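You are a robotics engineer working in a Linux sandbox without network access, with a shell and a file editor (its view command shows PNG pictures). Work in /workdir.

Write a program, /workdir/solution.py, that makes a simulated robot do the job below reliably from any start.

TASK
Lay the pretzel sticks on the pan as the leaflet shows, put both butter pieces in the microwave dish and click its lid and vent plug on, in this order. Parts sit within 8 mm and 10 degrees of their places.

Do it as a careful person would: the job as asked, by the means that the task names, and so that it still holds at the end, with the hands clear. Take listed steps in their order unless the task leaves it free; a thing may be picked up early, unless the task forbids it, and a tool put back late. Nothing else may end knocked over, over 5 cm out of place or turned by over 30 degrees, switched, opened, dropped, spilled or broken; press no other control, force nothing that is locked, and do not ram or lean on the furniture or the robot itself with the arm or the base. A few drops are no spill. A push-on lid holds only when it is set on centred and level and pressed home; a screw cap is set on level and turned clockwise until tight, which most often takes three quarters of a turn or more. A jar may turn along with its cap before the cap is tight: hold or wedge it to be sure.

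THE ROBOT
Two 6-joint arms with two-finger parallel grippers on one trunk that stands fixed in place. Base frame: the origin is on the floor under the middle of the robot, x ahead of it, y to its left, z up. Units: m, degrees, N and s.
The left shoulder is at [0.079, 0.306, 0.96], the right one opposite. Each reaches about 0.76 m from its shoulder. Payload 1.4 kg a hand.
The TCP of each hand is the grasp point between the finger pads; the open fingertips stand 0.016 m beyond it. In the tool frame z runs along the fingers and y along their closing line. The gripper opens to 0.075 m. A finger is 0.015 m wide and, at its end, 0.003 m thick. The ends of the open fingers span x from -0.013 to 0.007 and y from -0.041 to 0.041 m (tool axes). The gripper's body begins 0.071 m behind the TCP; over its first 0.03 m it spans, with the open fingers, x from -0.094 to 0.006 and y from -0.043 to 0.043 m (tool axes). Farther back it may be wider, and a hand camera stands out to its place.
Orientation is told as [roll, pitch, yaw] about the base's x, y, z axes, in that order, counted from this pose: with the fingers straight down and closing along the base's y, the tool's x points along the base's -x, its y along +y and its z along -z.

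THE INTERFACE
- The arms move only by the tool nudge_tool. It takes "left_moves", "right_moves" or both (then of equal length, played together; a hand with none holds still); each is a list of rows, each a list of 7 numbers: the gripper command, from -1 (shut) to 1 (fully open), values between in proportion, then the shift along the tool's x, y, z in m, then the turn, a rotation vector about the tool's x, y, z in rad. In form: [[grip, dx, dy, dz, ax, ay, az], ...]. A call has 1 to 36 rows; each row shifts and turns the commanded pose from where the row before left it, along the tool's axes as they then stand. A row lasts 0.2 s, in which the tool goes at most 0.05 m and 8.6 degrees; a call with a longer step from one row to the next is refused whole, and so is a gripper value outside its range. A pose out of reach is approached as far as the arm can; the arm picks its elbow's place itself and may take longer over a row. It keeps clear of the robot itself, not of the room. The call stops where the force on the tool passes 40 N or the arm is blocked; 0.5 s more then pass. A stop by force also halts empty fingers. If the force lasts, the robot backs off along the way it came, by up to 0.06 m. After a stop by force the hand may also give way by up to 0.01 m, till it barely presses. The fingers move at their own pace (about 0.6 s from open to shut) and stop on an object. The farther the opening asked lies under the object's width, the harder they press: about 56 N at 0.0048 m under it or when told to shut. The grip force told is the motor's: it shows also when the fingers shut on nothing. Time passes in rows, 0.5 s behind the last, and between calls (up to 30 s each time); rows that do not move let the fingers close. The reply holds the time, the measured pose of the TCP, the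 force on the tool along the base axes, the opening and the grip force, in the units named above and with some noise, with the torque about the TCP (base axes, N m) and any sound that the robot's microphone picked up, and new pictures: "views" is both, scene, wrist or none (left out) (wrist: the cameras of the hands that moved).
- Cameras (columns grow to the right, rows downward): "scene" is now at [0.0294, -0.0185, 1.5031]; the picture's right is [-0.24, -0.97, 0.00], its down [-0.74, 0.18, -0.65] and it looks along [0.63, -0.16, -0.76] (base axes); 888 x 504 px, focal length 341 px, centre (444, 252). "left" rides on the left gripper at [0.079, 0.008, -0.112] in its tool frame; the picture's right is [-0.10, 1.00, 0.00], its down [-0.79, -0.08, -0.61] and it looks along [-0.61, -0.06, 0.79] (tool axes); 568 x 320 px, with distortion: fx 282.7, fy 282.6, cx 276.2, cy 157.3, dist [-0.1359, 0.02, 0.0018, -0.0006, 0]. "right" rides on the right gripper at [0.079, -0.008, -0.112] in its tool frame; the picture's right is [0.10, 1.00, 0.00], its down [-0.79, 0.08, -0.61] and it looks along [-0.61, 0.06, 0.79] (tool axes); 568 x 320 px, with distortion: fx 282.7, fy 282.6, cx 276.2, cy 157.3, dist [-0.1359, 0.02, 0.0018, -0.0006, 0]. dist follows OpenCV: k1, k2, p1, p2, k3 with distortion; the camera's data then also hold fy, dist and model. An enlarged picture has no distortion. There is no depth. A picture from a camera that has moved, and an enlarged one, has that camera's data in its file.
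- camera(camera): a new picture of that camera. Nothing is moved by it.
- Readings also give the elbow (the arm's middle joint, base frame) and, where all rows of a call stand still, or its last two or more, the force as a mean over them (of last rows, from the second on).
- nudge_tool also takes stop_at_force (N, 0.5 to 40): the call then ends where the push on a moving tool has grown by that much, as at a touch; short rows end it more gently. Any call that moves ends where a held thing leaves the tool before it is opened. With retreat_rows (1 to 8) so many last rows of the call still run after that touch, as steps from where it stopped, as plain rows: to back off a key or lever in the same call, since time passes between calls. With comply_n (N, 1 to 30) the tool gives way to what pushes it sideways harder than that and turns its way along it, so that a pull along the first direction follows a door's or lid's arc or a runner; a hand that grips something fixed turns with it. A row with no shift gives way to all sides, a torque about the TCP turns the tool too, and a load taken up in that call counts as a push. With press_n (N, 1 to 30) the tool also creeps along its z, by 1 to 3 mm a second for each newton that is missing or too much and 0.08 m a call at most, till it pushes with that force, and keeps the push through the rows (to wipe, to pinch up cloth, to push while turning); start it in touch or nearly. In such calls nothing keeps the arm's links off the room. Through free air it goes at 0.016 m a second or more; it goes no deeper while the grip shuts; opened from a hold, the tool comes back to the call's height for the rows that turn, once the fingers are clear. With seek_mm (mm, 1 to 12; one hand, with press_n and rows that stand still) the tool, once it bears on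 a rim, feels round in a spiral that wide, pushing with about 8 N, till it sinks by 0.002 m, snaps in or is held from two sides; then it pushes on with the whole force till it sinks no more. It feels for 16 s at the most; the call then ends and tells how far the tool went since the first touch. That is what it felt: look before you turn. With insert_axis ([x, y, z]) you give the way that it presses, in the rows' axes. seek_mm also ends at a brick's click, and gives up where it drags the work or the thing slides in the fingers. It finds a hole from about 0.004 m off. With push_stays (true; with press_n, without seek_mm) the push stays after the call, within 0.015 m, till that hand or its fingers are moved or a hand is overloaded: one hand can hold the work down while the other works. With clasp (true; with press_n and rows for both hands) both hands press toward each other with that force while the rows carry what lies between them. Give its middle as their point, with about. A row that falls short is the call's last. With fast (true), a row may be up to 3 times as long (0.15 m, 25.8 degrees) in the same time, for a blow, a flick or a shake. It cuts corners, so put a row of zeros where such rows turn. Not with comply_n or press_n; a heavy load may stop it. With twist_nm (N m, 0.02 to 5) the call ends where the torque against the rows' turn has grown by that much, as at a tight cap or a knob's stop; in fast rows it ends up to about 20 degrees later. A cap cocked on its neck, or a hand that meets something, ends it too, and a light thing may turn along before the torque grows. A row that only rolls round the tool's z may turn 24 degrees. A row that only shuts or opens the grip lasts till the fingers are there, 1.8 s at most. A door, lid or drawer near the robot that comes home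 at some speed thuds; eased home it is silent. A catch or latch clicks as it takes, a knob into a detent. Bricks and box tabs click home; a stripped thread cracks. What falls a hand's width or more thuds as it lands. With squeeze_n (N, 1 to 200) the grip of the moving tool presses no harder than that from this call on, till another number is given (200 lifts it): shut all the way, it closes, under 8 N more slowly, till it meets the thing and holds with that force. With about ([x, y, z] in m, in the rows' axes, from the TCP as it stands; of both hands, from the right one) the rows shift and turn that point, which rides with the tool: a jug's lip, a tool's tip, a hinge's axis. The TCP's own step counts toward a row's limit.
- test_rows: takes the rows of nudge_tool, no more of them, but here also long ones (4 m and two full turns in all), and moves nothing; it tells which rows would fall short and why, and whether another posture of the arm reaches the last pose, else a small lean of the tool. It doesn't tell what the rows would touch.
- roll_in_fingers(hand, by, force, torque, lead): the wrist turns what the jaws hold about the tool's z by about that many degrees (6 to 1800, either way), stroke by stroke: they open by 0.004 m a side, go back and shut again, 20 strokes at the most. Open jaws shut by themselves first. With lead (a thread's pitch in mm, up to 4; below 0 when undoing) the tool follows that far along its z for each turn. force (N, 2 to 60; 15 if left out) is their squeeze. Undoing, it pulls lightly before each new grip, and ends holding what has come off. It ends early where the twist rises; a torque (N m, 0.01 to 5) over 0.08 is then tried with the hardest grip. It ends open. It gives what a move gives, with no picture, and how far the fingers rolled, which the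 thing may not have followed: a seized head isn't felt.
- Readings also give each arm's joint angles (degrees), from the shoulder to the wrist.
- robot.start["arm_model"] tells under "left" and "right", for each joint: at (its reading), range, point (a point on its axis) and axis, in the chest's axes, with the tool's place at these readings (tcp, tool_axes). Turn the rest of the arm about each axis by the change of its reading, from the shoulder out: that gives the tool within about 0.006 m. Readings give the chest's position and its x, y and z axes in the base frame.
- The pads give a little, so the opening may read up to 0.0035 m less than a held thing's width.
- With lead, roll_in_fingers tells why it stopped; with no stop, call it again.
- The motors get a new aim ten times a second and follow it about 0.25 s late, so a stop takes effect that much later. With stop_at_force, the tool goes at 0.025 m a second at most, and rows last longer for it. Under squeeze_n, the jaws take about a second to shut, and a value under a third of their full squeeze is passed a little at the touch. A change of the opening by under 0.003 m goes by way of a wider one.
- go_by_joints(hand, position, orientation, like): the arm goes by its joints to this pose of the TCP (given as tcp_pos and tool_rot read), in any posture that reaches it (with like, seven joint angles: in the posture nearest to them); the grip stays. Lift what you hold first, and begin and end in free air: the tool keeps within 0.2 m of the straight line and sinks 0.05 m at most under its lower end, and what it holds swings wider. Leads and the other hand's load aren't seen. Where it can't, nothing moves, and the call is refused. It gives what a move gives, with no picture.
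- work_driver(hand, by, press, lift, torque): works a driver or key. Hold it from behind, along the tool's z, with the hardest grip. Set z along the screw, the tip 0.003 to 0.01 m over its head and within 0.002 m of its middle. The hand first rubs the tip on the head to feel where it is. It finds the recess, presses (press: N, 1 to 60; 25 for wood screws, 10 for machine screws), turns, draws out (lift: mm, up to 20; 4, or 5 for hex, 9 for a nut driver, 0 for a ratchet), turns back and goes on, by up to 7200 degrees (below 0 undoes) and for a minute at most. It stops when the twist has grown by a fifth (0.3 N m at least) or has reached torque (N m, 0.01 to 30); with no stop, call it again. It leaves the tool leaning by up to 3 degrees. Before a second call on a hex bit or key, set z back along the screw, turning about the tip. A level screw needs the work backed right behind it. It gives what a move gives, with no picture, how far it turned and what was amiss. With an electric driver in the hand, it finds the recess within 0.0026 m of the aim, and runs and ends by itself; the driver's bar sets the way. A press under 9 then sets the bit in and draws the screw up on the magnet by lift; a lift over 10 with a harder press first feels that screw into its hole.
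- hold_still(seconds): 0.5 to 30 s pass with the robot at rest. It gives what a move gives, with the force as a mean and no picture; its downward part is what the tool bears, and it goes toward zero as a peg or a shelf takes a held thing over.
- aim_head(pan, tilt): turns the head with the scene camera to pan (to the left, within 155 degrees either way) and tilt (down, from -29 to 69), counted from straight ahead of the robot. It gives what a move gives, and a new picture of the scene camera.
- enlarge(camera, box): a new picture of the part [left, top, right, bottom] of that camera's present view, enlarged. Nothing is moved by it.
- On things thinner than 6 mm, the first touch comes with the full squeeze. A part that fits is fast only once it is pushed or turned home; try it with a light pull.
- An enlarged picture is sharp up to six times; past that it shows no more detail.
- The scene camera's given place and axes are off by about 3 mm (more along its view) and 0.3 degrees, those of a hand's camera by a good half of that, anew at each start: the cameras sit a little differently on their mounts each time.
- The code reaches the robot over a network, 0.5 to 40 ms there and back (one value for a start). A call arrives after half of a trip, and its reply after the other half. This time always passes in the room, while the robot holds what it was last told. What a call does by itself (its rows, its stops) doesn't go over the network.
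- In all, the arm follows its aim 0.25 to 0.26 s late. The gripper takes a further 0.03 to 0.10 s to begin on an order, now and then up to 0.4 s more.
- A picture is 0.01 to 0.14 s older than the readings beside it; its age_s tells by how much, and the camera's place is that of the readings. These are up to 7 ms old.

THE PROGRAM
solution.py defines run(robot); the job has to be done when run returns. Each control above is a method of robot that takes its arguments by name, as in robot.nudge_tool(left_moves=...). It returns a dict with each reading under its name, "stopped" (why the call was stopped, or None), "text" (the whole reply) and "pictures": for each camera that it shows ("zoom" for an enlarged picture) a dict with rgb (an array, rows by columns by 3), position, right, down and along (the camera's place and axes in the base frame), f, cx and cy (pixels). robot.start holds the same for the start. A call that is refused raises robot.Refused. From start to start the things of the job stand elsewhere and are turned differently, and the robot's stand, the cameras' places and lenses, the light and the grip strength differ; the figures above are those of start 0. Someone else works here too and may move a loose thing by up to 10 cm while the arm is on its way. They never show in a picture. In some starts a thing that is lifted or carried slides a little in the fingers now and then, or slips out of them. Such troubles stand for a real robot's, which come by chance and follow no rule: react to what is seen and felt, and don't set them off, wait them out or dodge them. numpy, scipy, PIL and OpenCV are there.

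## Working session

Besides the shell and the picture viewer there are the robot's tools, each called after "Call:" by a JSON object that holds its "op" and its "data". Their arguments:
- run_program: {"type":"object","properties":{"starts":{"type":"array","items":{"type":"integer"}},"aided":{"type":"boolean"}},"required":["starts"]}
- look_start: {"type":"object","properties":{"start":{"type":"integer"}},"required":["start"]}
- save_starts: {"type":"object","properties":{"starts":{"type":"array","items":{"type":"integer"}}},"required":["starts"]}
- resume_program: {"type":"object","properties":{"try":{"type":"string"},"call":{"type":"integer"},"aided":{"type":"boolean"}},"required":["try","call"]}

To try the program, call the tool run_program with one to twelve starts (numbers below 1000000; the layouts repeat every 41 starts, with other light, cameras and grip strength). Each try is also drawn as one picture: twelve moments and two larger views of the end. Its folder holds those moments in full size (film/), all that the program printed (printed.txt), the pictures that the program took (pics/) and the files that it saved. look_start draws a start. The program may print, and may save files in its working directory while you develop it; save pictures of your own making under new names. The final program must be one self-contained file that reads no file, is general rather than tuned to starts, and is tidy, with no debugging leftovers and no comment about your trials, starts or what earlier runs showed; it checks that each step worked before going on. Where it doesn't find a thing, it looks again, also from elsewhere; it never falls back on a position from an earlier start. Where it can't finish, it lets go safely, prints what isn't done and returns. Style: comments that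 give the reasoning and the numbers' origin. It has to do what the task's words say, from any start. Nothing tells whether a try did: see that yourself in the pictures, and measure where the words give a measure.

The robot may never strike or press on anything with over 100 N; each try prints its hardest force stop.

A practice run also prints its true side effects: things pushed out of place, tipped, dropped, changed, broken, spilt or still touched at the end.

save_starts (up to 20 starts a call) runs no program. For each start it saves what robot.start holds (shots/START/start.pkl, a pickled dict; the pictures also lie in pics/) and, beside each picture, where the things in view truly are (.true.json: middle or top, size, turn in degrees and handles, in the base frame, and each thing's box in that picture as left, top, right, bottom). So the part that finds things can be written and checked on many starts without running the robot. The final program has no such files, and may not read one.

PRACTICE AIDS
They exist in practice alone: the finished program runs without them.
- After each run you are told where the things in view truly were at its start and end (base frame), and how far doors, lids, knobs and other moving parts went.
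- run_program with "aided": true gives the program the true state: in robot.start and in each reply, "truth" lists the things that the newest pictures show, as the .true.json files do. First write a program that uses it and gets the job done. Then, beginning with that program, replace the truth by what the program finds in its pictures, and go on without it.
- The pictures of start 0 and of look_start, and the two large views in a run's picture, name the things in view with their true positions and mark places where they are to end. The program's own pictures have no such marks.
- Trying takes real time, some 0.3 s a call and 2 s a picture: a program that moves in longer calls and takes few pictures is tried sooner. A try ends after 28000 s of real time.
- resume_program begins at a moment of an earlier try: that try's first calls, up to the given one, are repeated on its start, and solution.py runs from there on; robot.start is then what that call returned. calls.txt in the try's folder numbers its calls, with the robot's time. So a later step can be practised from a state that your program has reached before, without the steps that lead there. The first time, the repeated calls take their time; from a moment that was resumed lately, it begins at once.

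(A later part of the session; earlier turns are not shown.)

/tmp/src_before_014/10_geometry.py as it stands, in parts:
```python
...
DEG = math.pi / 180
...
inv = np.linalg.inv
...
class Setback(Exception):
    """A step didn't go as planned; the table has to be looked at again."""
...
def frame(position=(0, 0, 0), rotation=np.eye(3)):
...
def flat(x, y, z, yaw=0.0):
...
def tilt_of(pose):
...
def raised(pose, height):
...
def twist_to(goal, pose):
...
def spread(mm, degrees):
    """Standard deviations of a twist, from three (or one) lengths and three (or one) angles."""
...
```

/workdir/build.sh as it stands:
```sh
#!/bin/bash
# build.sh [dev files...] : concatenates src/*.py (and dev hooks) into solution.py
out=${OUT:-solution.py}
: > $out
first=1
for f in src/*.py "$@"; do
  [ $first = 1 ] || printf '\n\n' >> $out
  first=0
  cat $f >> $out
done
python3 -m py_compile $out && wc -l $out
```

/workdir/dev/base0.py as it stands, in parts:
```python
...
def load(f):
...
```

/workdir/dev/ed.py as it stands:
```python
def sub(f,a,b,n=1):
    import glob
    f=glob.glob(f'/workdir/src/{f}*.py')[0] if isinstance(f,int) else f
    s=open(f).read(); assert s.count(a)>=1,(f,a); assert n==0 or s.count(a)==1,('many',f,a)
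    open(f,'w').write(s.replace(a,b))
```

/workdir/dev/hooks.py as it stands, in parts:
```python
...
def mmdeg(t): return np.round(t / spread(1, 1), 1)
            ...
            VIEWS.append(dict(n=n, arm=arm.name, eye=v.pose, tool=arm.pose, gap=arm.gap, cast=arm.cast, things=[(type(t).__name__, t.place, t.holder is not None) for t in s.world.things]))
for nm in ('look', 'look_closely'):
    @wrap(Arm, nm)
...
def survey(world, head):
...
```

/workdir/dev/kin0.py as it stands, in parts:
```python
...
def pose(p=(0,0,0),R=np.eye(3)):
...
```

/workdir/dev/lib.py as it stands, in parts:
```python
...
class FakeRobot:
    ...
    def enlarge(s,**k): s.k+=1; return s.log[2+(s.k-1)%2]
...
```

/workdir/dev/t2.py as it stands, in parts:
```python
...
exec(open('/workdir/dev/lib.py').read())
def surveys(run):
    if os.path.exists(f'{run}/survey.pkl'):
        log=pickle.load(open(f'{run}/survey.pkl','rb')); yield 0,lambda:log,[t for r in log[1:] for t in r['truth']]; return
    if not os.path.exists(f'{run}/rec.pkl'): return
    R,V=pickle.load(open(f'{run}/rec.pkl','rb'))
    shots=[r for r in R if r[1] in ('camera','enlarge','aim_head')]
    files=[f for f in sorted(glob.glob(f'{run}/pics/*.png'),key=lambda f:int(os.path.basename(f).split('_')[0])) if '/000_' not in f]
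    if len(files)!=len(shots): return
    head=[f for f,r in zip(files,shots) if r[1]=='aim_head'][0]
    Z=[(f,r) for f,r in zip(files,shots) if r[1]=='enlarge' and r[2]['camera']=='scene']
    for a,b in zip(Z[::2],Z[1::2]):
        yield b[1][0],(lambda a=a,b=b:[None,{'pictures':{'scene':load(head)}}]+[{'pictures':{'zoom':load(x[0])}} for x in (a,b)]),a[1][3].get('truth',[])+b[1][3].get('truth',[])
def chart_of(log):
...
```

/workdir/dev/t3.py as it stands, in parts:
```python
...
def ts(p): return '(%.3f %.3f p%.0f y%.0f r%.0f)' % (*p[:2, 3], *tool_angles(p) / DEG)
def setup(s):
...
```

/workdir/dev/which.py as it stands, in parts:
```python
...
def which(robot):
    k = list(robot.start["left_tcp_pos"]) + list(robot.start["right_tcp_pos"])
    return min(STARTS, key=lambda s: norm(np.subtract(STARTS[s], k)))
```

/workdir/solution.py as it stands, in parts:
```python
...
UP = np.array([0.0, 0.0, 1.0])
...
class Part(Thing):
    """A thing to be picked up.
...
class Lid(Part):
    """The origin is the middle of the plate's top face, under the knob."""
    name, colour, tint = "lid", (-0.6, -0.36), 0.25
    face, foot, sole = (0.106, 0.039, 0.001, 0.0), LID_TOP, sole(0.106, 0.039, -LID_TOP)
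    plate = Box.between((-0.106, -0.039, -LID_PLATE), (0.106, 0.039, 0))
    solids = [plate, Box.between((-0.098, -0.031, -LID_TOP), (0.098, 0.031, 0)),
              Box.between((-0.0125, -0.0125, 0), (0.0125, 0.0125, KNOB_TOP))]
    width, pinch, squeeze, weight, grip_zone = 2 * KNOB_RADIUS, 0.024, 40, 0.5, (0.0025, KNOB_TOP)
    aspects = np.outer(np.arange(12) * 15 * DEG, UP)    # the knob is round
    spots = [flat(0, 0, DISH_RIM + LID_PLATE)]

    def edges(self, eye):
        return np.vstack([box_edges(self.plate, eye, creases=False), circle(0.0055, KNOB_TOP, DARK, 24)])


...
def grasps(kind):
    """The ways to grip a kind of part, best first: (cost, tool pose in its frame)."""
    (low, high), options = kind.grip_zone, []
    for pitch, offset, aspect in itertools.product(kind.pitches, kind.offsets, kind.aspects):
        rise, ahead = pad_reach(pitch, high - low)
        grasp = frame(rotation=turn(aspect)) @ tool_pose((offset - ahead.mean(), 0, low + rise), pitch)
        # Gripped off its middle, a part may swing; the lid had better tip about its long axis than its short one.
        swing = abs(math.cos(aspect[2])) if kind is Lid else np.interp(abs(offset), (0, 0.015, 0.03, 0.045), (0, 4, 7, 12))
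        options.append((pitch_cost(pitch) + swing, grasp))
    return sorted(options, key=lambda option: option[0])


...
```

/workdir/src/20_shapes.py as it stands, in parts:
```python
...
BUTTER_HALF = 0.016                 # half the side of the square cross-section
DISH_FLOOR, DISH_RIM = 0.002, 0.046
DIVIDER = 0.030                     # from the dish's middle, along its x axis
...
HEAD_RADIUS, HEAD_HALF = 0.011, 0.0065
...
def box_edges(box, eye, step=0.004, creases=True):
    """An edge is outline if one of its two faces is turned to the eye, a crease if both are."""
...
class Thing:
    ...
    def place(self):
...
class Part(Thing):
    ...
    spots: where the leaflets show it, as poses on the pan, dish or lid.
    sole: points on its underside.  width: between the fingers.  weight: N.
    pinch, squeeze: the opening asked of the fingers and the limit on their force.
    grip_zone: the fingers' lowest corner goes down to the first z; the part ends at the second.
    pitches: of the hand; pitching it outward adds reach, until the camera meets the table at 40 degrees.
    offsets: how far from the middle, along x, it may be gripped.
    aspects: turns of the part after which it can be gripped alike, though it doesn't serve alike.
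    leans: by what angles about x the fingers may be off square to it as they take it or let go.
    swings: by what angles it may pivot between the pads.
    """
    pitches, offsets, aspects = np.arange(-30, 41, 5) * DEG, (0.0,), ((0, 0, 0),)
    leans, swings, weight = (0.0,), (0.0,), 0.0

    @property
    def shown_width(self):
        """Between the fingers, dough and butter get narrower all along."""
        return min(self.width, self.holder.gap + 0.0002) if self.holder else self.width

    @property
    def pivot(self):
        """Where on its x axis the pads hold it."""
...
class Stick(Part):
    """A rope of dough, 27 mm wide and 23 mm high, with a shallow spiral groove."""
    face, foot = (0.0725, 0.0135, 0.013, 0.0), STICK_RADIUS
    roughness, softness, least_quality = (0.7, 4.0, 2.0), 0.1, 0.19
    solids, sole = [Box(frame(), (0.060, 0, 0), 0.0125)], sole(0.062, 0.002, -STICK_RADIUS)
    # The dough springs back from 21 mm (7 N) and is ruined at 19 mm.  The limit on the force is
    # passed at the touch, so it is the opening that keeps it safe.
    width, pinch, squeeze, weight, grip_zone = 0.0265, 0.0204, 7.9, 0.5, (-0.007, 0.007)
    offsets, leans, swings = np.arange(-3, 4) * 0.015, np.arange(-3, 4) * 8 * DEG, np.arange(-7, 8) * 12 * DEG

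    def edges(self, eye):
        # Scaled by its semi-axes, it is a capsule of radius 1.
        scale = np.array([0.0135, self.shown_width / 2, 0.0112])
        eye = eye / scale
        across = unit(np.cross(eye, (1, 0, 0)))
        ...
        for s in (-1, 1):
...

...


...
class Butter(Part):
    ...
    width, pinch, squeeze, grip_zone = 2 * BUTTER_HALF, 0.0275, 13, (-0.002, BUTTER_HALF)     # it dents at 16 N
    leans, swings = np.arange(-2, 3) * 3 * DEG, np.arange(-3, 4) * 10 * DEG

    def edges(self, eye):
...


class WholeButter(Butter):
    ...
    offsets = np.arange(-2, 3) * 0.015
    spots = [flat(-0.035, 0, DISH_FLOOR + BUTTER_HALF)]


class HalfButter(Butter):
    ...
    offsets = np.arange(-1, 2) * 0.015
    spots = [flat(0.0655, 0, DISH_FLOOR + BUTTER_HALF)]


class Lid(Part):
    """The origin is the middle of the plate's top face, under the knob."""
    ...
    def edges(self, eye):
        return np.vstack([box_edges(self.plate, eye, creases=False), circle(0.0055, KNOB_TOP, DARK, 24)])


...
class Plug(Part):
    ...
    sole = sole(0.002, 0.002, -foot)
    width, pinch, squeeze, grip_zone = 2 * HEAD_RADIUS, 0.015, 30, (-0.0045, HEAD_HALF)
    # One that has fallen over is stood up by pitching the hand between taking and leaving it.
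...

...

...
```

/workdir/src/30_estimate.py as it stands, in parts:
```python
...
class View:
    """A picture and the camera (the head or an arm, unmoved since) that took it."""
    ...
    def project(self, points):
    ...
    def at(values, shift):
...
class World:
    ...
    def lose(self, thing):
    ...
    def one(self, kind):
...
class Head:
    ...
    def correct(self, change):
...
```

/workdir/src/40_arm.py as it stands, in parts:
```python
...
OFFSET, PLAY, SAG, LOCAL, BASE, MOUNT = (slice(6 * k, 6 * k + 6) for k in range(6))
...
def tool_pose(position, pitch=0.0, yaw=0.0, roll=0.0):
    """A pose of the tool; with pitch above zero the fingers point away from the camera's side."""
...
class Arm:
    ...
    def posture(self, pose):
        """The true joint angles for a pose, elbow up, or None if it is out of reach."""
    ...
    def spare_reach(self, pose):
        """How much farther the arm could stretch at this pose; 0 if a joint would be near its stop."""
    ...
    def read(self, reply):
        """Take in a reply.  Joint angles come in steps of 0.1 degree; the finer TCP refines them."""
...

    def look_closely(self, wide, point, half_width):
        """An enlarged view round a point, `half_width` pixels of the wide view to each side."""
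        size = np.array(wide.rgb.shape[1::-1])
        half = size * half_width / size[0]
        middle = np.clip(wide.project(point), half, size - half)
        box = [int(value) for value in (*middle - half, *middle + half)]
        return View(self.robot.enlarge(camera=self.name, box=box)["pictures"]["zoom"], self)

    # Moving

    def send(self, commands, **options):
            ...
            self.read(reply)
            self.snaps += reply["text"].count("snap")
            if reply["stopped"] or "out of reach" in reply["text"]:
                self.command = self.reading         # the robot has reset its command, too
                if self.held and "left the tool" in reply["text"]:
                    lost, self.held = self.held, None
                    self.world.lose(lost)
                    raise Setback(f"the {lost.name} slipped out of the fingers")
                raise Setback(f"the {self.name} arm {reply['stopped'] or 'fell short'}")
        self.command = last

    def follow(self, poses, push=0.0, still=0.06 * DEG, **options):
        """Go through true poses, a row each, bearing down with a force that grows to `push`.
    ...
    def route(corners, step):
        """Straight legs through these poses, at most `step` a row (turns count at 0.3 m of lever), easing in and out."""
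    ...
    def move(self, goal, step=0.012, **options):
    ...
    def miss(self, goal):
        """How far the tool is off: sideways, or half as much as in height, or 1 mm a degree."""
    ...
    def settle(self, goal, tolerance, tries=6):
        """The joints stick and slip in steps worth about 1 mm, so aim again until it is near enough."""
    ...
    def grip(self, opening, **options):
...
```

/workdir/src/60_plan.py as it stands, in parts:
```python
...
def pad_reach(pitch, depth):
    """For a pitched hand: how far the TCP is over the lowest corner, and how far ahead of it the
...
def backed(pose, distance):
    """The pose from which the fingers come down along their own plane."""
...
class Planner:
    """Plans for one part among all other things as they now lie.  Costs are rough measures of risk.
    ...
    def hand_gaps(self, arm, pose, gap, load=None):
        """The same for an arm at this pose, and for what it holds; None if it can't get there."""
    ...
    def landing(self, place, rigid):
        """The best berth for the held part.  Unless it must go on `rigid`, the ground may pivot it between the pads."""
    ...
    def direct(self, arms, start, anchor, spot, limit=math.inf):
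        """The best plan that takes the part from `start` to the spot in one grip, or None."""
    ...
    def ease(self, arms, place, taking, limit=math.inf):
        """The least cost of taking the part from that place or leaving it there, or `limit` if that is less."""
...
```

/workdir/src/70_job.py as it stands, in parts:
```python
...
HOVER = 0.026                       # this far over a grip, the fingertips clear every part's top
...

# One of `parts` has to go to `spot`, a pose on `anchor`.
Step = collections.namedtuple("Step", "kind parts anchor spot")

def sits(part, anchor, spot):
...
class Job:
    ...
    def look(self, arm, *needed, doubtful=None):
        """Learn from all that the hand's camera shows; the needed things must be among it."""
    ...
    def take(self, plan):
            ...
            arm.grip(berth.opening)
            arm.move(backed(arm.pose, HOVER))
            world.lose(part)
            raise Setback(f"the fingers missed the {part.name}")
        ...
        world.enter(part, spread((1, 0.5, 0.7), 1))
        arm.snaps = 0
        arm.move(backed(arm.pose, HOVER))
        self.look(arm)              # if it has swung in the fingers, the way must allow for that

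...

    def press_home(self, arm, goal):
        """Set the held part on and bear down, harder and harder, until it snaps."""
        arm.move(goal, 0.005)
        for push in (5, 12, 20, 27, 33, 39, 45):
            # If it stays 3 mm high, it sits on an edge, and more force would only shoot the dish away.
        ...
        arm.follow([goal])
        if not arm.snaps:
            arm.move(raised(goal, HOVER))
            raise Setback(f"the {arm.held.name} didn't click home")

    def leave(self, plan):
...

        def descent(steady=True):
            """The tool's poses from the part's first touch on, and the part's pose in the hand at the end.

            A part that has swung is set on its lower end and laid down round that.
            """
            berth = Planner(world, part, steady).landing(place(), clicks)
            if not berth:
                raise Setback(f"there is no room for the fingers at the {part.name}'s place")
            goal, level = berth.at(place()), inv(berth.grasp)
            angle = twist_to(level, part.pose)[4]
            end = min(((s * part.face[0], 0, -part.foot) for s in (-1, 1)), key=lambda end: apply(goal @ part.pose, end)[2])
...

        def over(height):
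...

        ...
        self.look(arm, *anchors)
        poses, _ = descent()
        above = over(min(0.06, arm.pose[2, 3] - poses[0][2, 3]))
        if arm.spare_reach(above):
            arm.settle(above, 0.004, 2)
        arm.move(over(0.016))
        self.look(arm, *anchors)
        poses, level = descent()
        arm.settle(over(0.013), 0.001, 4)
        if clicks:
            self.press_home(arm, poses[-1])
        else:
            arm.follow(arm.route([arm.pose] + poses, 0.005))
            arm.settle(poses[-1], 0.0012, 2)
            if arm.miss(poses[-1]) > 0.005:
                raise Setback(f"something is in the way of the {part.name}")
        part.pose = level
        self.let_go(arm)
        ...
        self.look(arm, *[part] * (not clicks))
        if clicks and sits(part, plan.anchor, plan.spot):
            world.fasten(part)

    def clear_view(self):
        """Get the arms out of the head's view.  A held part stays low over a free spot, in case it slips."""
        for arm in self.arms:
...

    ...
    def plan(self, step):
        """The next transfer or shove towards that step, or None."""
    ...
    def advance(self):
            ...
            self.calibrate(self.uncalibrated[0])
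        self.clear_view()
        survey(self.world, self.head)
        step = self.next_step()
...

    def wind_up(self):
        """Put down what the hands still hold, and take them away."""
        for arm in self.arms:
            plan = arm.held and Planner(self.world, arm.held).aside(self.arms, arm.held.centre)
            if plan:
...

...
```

```bash
cd /workdir && python3 - <<'P'
exec(open('dev/ed.py').read())
sub(20,'DISH_FLOOR, DISH_RIM = 0.002, 0.046','DISH_FLOOR, DISH_RIM = 0.004, 0.046')
sub(20,'''    # The dough springs back from 21 mm (7 N) and is ruined at 19 mm.  The limit on the force is
    # passed at the touch, so it is the opening that keeps it safe.
    width, pinch, squeeze, weight, grip_zone = 0.0265, 0.0204, 7.9, 0.5, (-0.007, 0.007)''','''    # The dough springs back from 21 mm (7 N) and is ruined at 19 mm.  On something so soft a limit
    # on the force makes the fingers hunt, so it is the opening alone that keeps it safe.
    width, pinch, squeeze, weight, grip_zone = 0.0265, 0.0206, 200, 0.5, (-0.007, 0.007)''')
sub(20,'''    swings: by what angles it may pivot between the pads.
''','''    swings: by what angles it may pivot between the pads.
    sink: how far under its place it is aimed, so that the hand feels whether it gets down.
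    play: by how much the aim is shifted if it doesn't.
''')
sub(20,'''    leans, swings, weight = (0.0,), (0.0,), 0.0
''','''    leans, swings, weight, sink, play = (0.0,), (0.0,), 0.0, 0.0, 0.0015
''')
sub(20,'''    leans, swings = np.arange(-2, 3) * 3 * DEG, np.arange(-3, 4) * 10 * DEG
''','''    leans, swings, sink, play = np.arange(-2, 3) * 3 * DEG, np.arange(-3, 4) * 10 * DEG, 0.002, 0.002
''')
sub(20,'flat(-0.035, 0, DISH_FLOOR','flat(-0.036, 0, DISH_FLOOR')
sub(20,'flat(0.0655, 0, DISH_FLOOR','flat(0.066, 0, DISH_FLOOR')
sub(20,'box_edges(self.plate, eye','box_edges(Lid.plate, eye')
sub(20,'''    width, pinch, squeeze, grip_zone = 2 * HEAD_RADIUS, 0.015, 30, (-0.0045, HEAD_HALF)''','''    width, pinch, squeeze, grip_zone, play = 2 * HEAD_RADIUS, 0.015, 30, (-0.0045, HEAD_HALF), 0.001''')
sub(40,'''            self.snaps += reply["text"].count("snap")
            if reply["stopped"] or "out of reach" in reply["text"]:
                self.command = self.reading         # the robot has reset its command, too
                if self.held and "left the tool" in reply["text"]:
                    lost, self.held = self.held, None
                    self.world.lose(lost)
                    raise Setback(f"the {lost.name} slipped out of the fingers")
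                raise Setback(f"the {self.name} arm {reply['stopped'] or 'fell short'}")
        self.command = last
''','''            self.snaps += reply["text"].count("snap") - reply["text"].count("pop")
            if reply["stopped"] or "out of reach" in reply["text"]:
                self.command = self.reading         # the robot has reset its command, too
                raise Setback(f"the {self.name} arm {reply['stopped'] or 'fell short'}")
        self.command = last
        if self.held and not self.presses:
            raise Setback(f"the fingers no longer press on the {self.held.name}")
''')
sub(40,'''    def look_closely(self, wide, point, half_width):
        """An enlarged view round a point, `half_width` pixels of the wide view to each side."""
        size = np.array(wide.rgb.shape[1::-1])
        half = size * half_width / size[0]
        middle = np.clip(wide.project(point), half, size - half)
        box = [int(value) for value in (*middle - half, *middle + half)]
        return View(self.robot.enlarge(camera=self.name, box=box)["pictures"]["zoom"], self)

''','')
sub('dev/hooks.py',"for nm in ('look', 'look_closely'):","for nm in ('look',):")
sub(70,'''    def press_home(self, arm, goal):
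        """Set the held part on and bear down, harder and harder, until it snaps."""
        arm.move(goal, 0.005)
''','''    def set_down(self, arm, poses):
        """Lower the held part through these poses.  Tells whether it got to the end."""
        aim = raised(poses[-1], -arm.held.sink)
        arm.follow(arm.route([arm.pose, *poses, aim], 0.005))
        arm.settle(aim, 0.0012, 2)
        # With one end on the dish's divider, the butter's middle stays 4 to 5 mm high.
        caught = arm.pose[2, 3] > poses[-1][2, 3] + 0.0027 and arm.force[2] > 3
        return arm.miss(poses[-1]) < 0.005 and not caught

    def press_home(self, arm, goal):
        """Set the held part on and bear down, harder and harder.  Tells whether it snapped in."""
        arm.snaps = 0
        arm.move(goal, 0.005)
''')
sub(70,'''        if not arm.snaps:
            arm.move(raised(goal, HOVER))
            raise Setback(f"the {arm.held.name} didn't click home")
''','''        return arm.snaps > 0
''')
sub(70,'''        arm.snaps = 0
        arm.move(backed(arm.pose, HOVER))
''','''        arm.move(backed(arm.pose, HOVER))
''')
sub(70,'''        def descent(steady=True):
            """The tool's poses from the part's first touch on, and the part's pose in the hand at the end.

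            A part that has swung is set on its lower end and laid down round that.
            """
            berth = Planner(world, part, steady).landing(place(), clicks)
            if not berth:
                raise Setback(f"there is no room for the fingers at the {part.name}'s place")
            goal, level = berth.at(place()), inv(berth.grasp)
''','''        def descent(nudge=(0, 0), steady=True):
            """The tool's poses from the part's first touch on, and the part's pose in the hand at the end.

            A part that has swung is set on its lower end and laid down round that.
            """
            aim = place() @ flat(*np.multiply(nudge, math.copysign(part.play, plan.spot[0, 3])), 0)
            berth = Planner(world, part, steady).landing(aim, clicks)
            if not berth:
                raise Setback(f"there is no room for the fingers at the {part.name}'s place")
            goal, level = berth.at(aim), inv(berth.grasp)
''')
sub(70,'''        poses, _ = descent()
        above = over(min(0.06, arm.pose[2, 3] - poses[0][2, 3]))
        if arm.spare_reach(above):
            arm.settle(above, 0.004, 2)
        arm.move(over(0.016))
        self.look(arm, *anchors)
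        poses, level = descent()
        arm.settle(over(0.013), 0.001, 4)
        if clicks:
            self.press_home(arm, poses[-1])
        else:
            arm.follow(arm.route([arm.pose] + poses, 0.005))
            arm.settle(poses[-1], 0.0012, 2)
            if arm.miss(poses[-1]) > 0.005:
                raise Setback(f"something is in the way of the {part.name}")
''','''        poses, _ = descent((-isinstance(part, Butter), 0))      # the butter passes the rim with room to spare
        above = over(min(0.06, arm.pose[2, 3] - poses[0][2, 3]))
        if arm.spare_reach(above):
            arm.settle(above, 0.004, 2)
        arm.move(over(0.016))
        for nudge in NUDGES:
            self.look(arm, *anchors)
            poses, level = descent(nudge)
            arm.settle(over(0.013), 0.001, 4)
            if self.press_home(arm, poses[-1]) if clicks else self.set_down(arm, poses):
                break
            arm.move(over(0.018))
        else:
            raise Setback(f"the {part.name} doesn't go home")
''')
sub(70,'''        if clicks and sits(part, plan.anchor, plan.spot):
''','''        if clicks and arm.snaps > 0 and sits(part, plan.anchor, plan.spot):
''')
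sub(70,'''
# One of `parts` has to go''','''
# Where a part is aimed in turn until it goes home, in units of its play; x is away from the dish's middle.
NUDGES = ((0, 0), (1, 0), (0, 1), (0, -1), (-1, 0))

# One of `parts` has to go''')
sub(70,'''    def clear_view(self):
''','''    def check_grips(self):
        """Find out what the fingers hold: a part may have slipped out, or stuck where it should have been left."""
        reply = self.robot.hold_still(seconds=1)
        for arm in self.arms:
            arm.read(reply)
            if arm.held and not arm.presses:
                self.world.lose(arm.held)
                arm.held = None
            if not arm.held and arm.opening < 0.03:
                arm.grip(arm.gap + 0.01)

    def clear_view(self):
''')
sub(70,'''        self.clear_view()
        survey(''','''        self.check_grips()
        self.clear_view()
        survey(''')
sub(70,'''        """Put down what the hands still hold, and take them away."""
''','''        """Put down what the hands still hold, and take them away."""
        self.check_grips()
''')
P
cat > /tmp/q.py <<'P'
__name__='x'
exec(open('/workdir/dev/t3.py').read())
job=setup(30); w=job.world; arm=job.arms[1]
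arm.errors[OFFSET]=np.array([0,0,-.6,-3,1.8,0])*DEG; arm.errors[BASE]=spread((-16.9,-.6,3.8),(-.7,0,-.1)); arm.correct(0)
lid=w.one(Lid); p0=lid.pose.copy(); print(p0[:3,3], w.one(Dish).centre)
for dx in (0,-.005,-.01,-.015,-.02):
    lid.pose=frame((dx,0,0))@p0; P=Planner(w,lid); p=P.direct(job.arms,lid.place,w.one(Dish),Lid.spots[0])
    print(dx,p and (p.cost,ts(P.berth(arm,lid.place,p.grasp,True).at(lid.place))))
lid.pose=p0;P=Planner(w,lid)
for pitch in (30,35,40,45,50):
    rise,ahead=pad_reach(pitch*DEG,.0125); pose=tool_pose(lid.centre+(-ahead.mean(),0,.0025+rise),pitch*DEG)
    g=P.hand_gaps(arm,pose,.045); print(pitch,arm.spare_reach(pose),ahead.min(),ahead.mean(),ahead.max(),g is not None and g.min(), arm.posture(pose) is not None and arm.posture(pose)/DEG)
P
python3 /tmp/q.py; grep -h CAL runs/01[35]*/log.txt | sed -E 's/CAL (.).*base \[([^]]*)\].*/\1 \2/' | awk '{printf "%s%s,%s ", $1,$2,$4}'
```

```text
[ 0.7   -0.306  0.735] [ 0.59  -0.305  0.725]
0 (np.float64(4.893749661390863), '(0.693 -0.307 p40 y5 r0)')
-0.005 (np.float64(3.986625426812678), '(0.688 -0.307 p40 y5 r0)')
-0.01 (np.float64(3.2989116928291016), '(0.683 -0.307 p40 y5 r0)')
-0.015 (np.float64(2.50738922023381), '(0.678 -0.307 p40 y5 r0)')
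-0.02 (np.float64(1.9263257598709738), '(0.673 -0.307 p40 y5 r0)')
30 0.0 -0.0033301270189221932 0.0059889441485636375 0.01429422863405995 False False
35 0.0 -0.003522183785093913 0.0064109905731671865 0.014828862071164527 False False
40 0.006884873458699481 -0.0038302222155948903 0.006808784352104731 0.015250638913995813 0.0024810228 [-0.369 80.692 32.497 26.813 89.162  0.091]
45 0.025063749198042395 -0.004242640687119286 0.007039937324643425 0.015556349186104046 -0.010194937 [-0.371 73.729 49.615 11.657 89.172  0.162]
50 0.04149933764766936 -0.0055120713777896315 0.006974638196672224 0.016113436748022885 -0.017150039 [-0.371 70.345 60.022 -0.367 89.19   0.234]
l4.4,-0.8 r0.7,0.6 l9.1,2. r8.7,-0.9 l6.9,-1.5 r-5.3,3.2 l-10.3,0.3 r17.7,-0.3 l-2.8,1.7 r-16.7,3.6 l3.7,-0.2 r-0.5,2.6 l4.1,-0.4 r0.5,0.8 l7.3,9.3 r8.2,-1.5 l5.3,-1. r-5.4,4.8 l-11.3,0.4 r17.3,-1.1 l-12.9,3. r-11.9,2.7 l-2.4,2.3 r-16.9,3.8 l3.6,0.3 r-1.3,1.3 
```

```bash
cd /workdir && cat > /tmp/q.py <<'P'
__name__='x'
exec(open('/workdir/dev/t3.py').read())
src=open('/workdir/dev/t2.py').read(); exec(src[src.index('def surveys'):])
job=setup(30); w=job.world; arm=job.arms[1]
n,log,T=list(surveys('runs/015_start71'))[-1]; w2,h,ch=chart_of(log()); print(w.corner,w2.corner)
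R,V=pickle.load(open('runs/015_start71/rec.pkl','rb'))
w.things=[globals()[k](p) for k,p,hh in V[-1]['things']]; w.fixed=w2.fixed
arm.errors[OFFSET]=np.array([0,0,-.6,-3,1.8,0])*DEG; arm.errors[BASE]=spread((-16.9,-.6,3.8),(-.7,0,-.1)); arm.correct(0)
lid=w.one(Lid); print(lid.centre, tilt_of(lid.pose)/DEG, w.one(Dish).centre, [b.pose[:3,3] for b in ch.leaflets])
rep=[r for r in R if r[0]<V[-1]['n'] and 'right_tcp_pos' in r[3]][-1][3]; arm.read(rep); print(V[-1]['arm'],mmdeg(twist_to(V[-1]['tool'],arm.pose)))
P=Planner(w,lid); print(P.direct(job.arms,lid.place,w.one(Dish),Lid.spots[0]) is not None,P.ease(job.arms,lid.place,True),P.ease(job.arms,w.one(Dish).place@Lid.spots[0],False))
for pitch in (38,40,42):
    rise,ahead=pad_reach(pitch*DEG,.0125); pose=tool_pose(lid.centre+(-ahead.mean(),0,.0025+rise),pitch*DEG)
    g=P.hand_gaps(arm,pose,.045); print(pitch,arm.spare_reach(pose),g is not None and (g.min(),g.argmin(),np.sort(g)[:4]))
P
python3 /tmp/q.py
```

```text
[0.419 0.533] [0.416 0.522]
[ 0.704 -0.314  0.735] 1.3800564040882362 [ 0.591 -0.314  0.725] [array([ 0.887, -0.266,  0.847]), array([0.857, 0.198, 0.847])]
right [ 2.7  3.3 -4.4  0.5  0.5  0.6]
False inf 0.270025630828144
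38 0.0 False
40 0.0028447544405159906 (np.float32(0.0029533803), np.int64(23), array([0.003, 0.012, 0.014, 0.025], dtype=float32))
42 0.010286300831620934 (np.float32(-0.002170452), np.int64(23), array([-0.002,  0.01 ,  0.012,  0.022], dtype=float32))
```

```bash
cd /workdir && python3 - <<'P'
exec(open('dev/ed.py').read())
sub(20,'''    aspects = np.outer(np.arange(12) * 15 * DEG, UP)    # the knob is round
''','''    aspects = np.outer(np.arange(12) * 15 * DEG, UP)    # the knob is round
    pitches, offsets = np.r_[Part.pitches, 43 * DEG], (0.0, -0.005)     # it lies farthest of all
''')
sub(60,'''        swing = abs(math.cos(aspect[2])) if kind is Lid else np.interp(abs(offset), (0, 0.015, 0.03, 0.045), (0, 4, 7, 12))
''','''        swing = np.interp(abs(offset), (0, 0.005, 0.015, 0.03, 0.045), (0, 3, 4, 7, 12)) + abs(math.cos(aspect[2])) * (kind is Lid)
''')
P
python3 /tmp/q.py | sed -n 4p; ./build.sh dev/hooks.py && python3 -m pyflakes solution.py 2>/dev/null | head; python3 dev/t3.py 30 28 25
```

```text
True 7.328292260074118 0.270025630828144
2244 solution.py
30 Sl10> Sr9 Sl11> Sr10 Sl11 Sl10 Rl10> Rr9 Rl14 Rl10 Wr2 Hr2 Lr3 Pr0 40s
28 Sr8 Sl8 Sl8 Sl22>shove[20.  0.] Sl18 Rl9 Rl8 Rl8 Wr0 Hr0 Lr0 Pr0 43s
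25 Sr8 Sl8 Sl8 Sl8 Rl9 Rl8 Rl11>shove[-35.   0.] Rl8 Wr0 Hr6 Lr0 Pr4 105s
```

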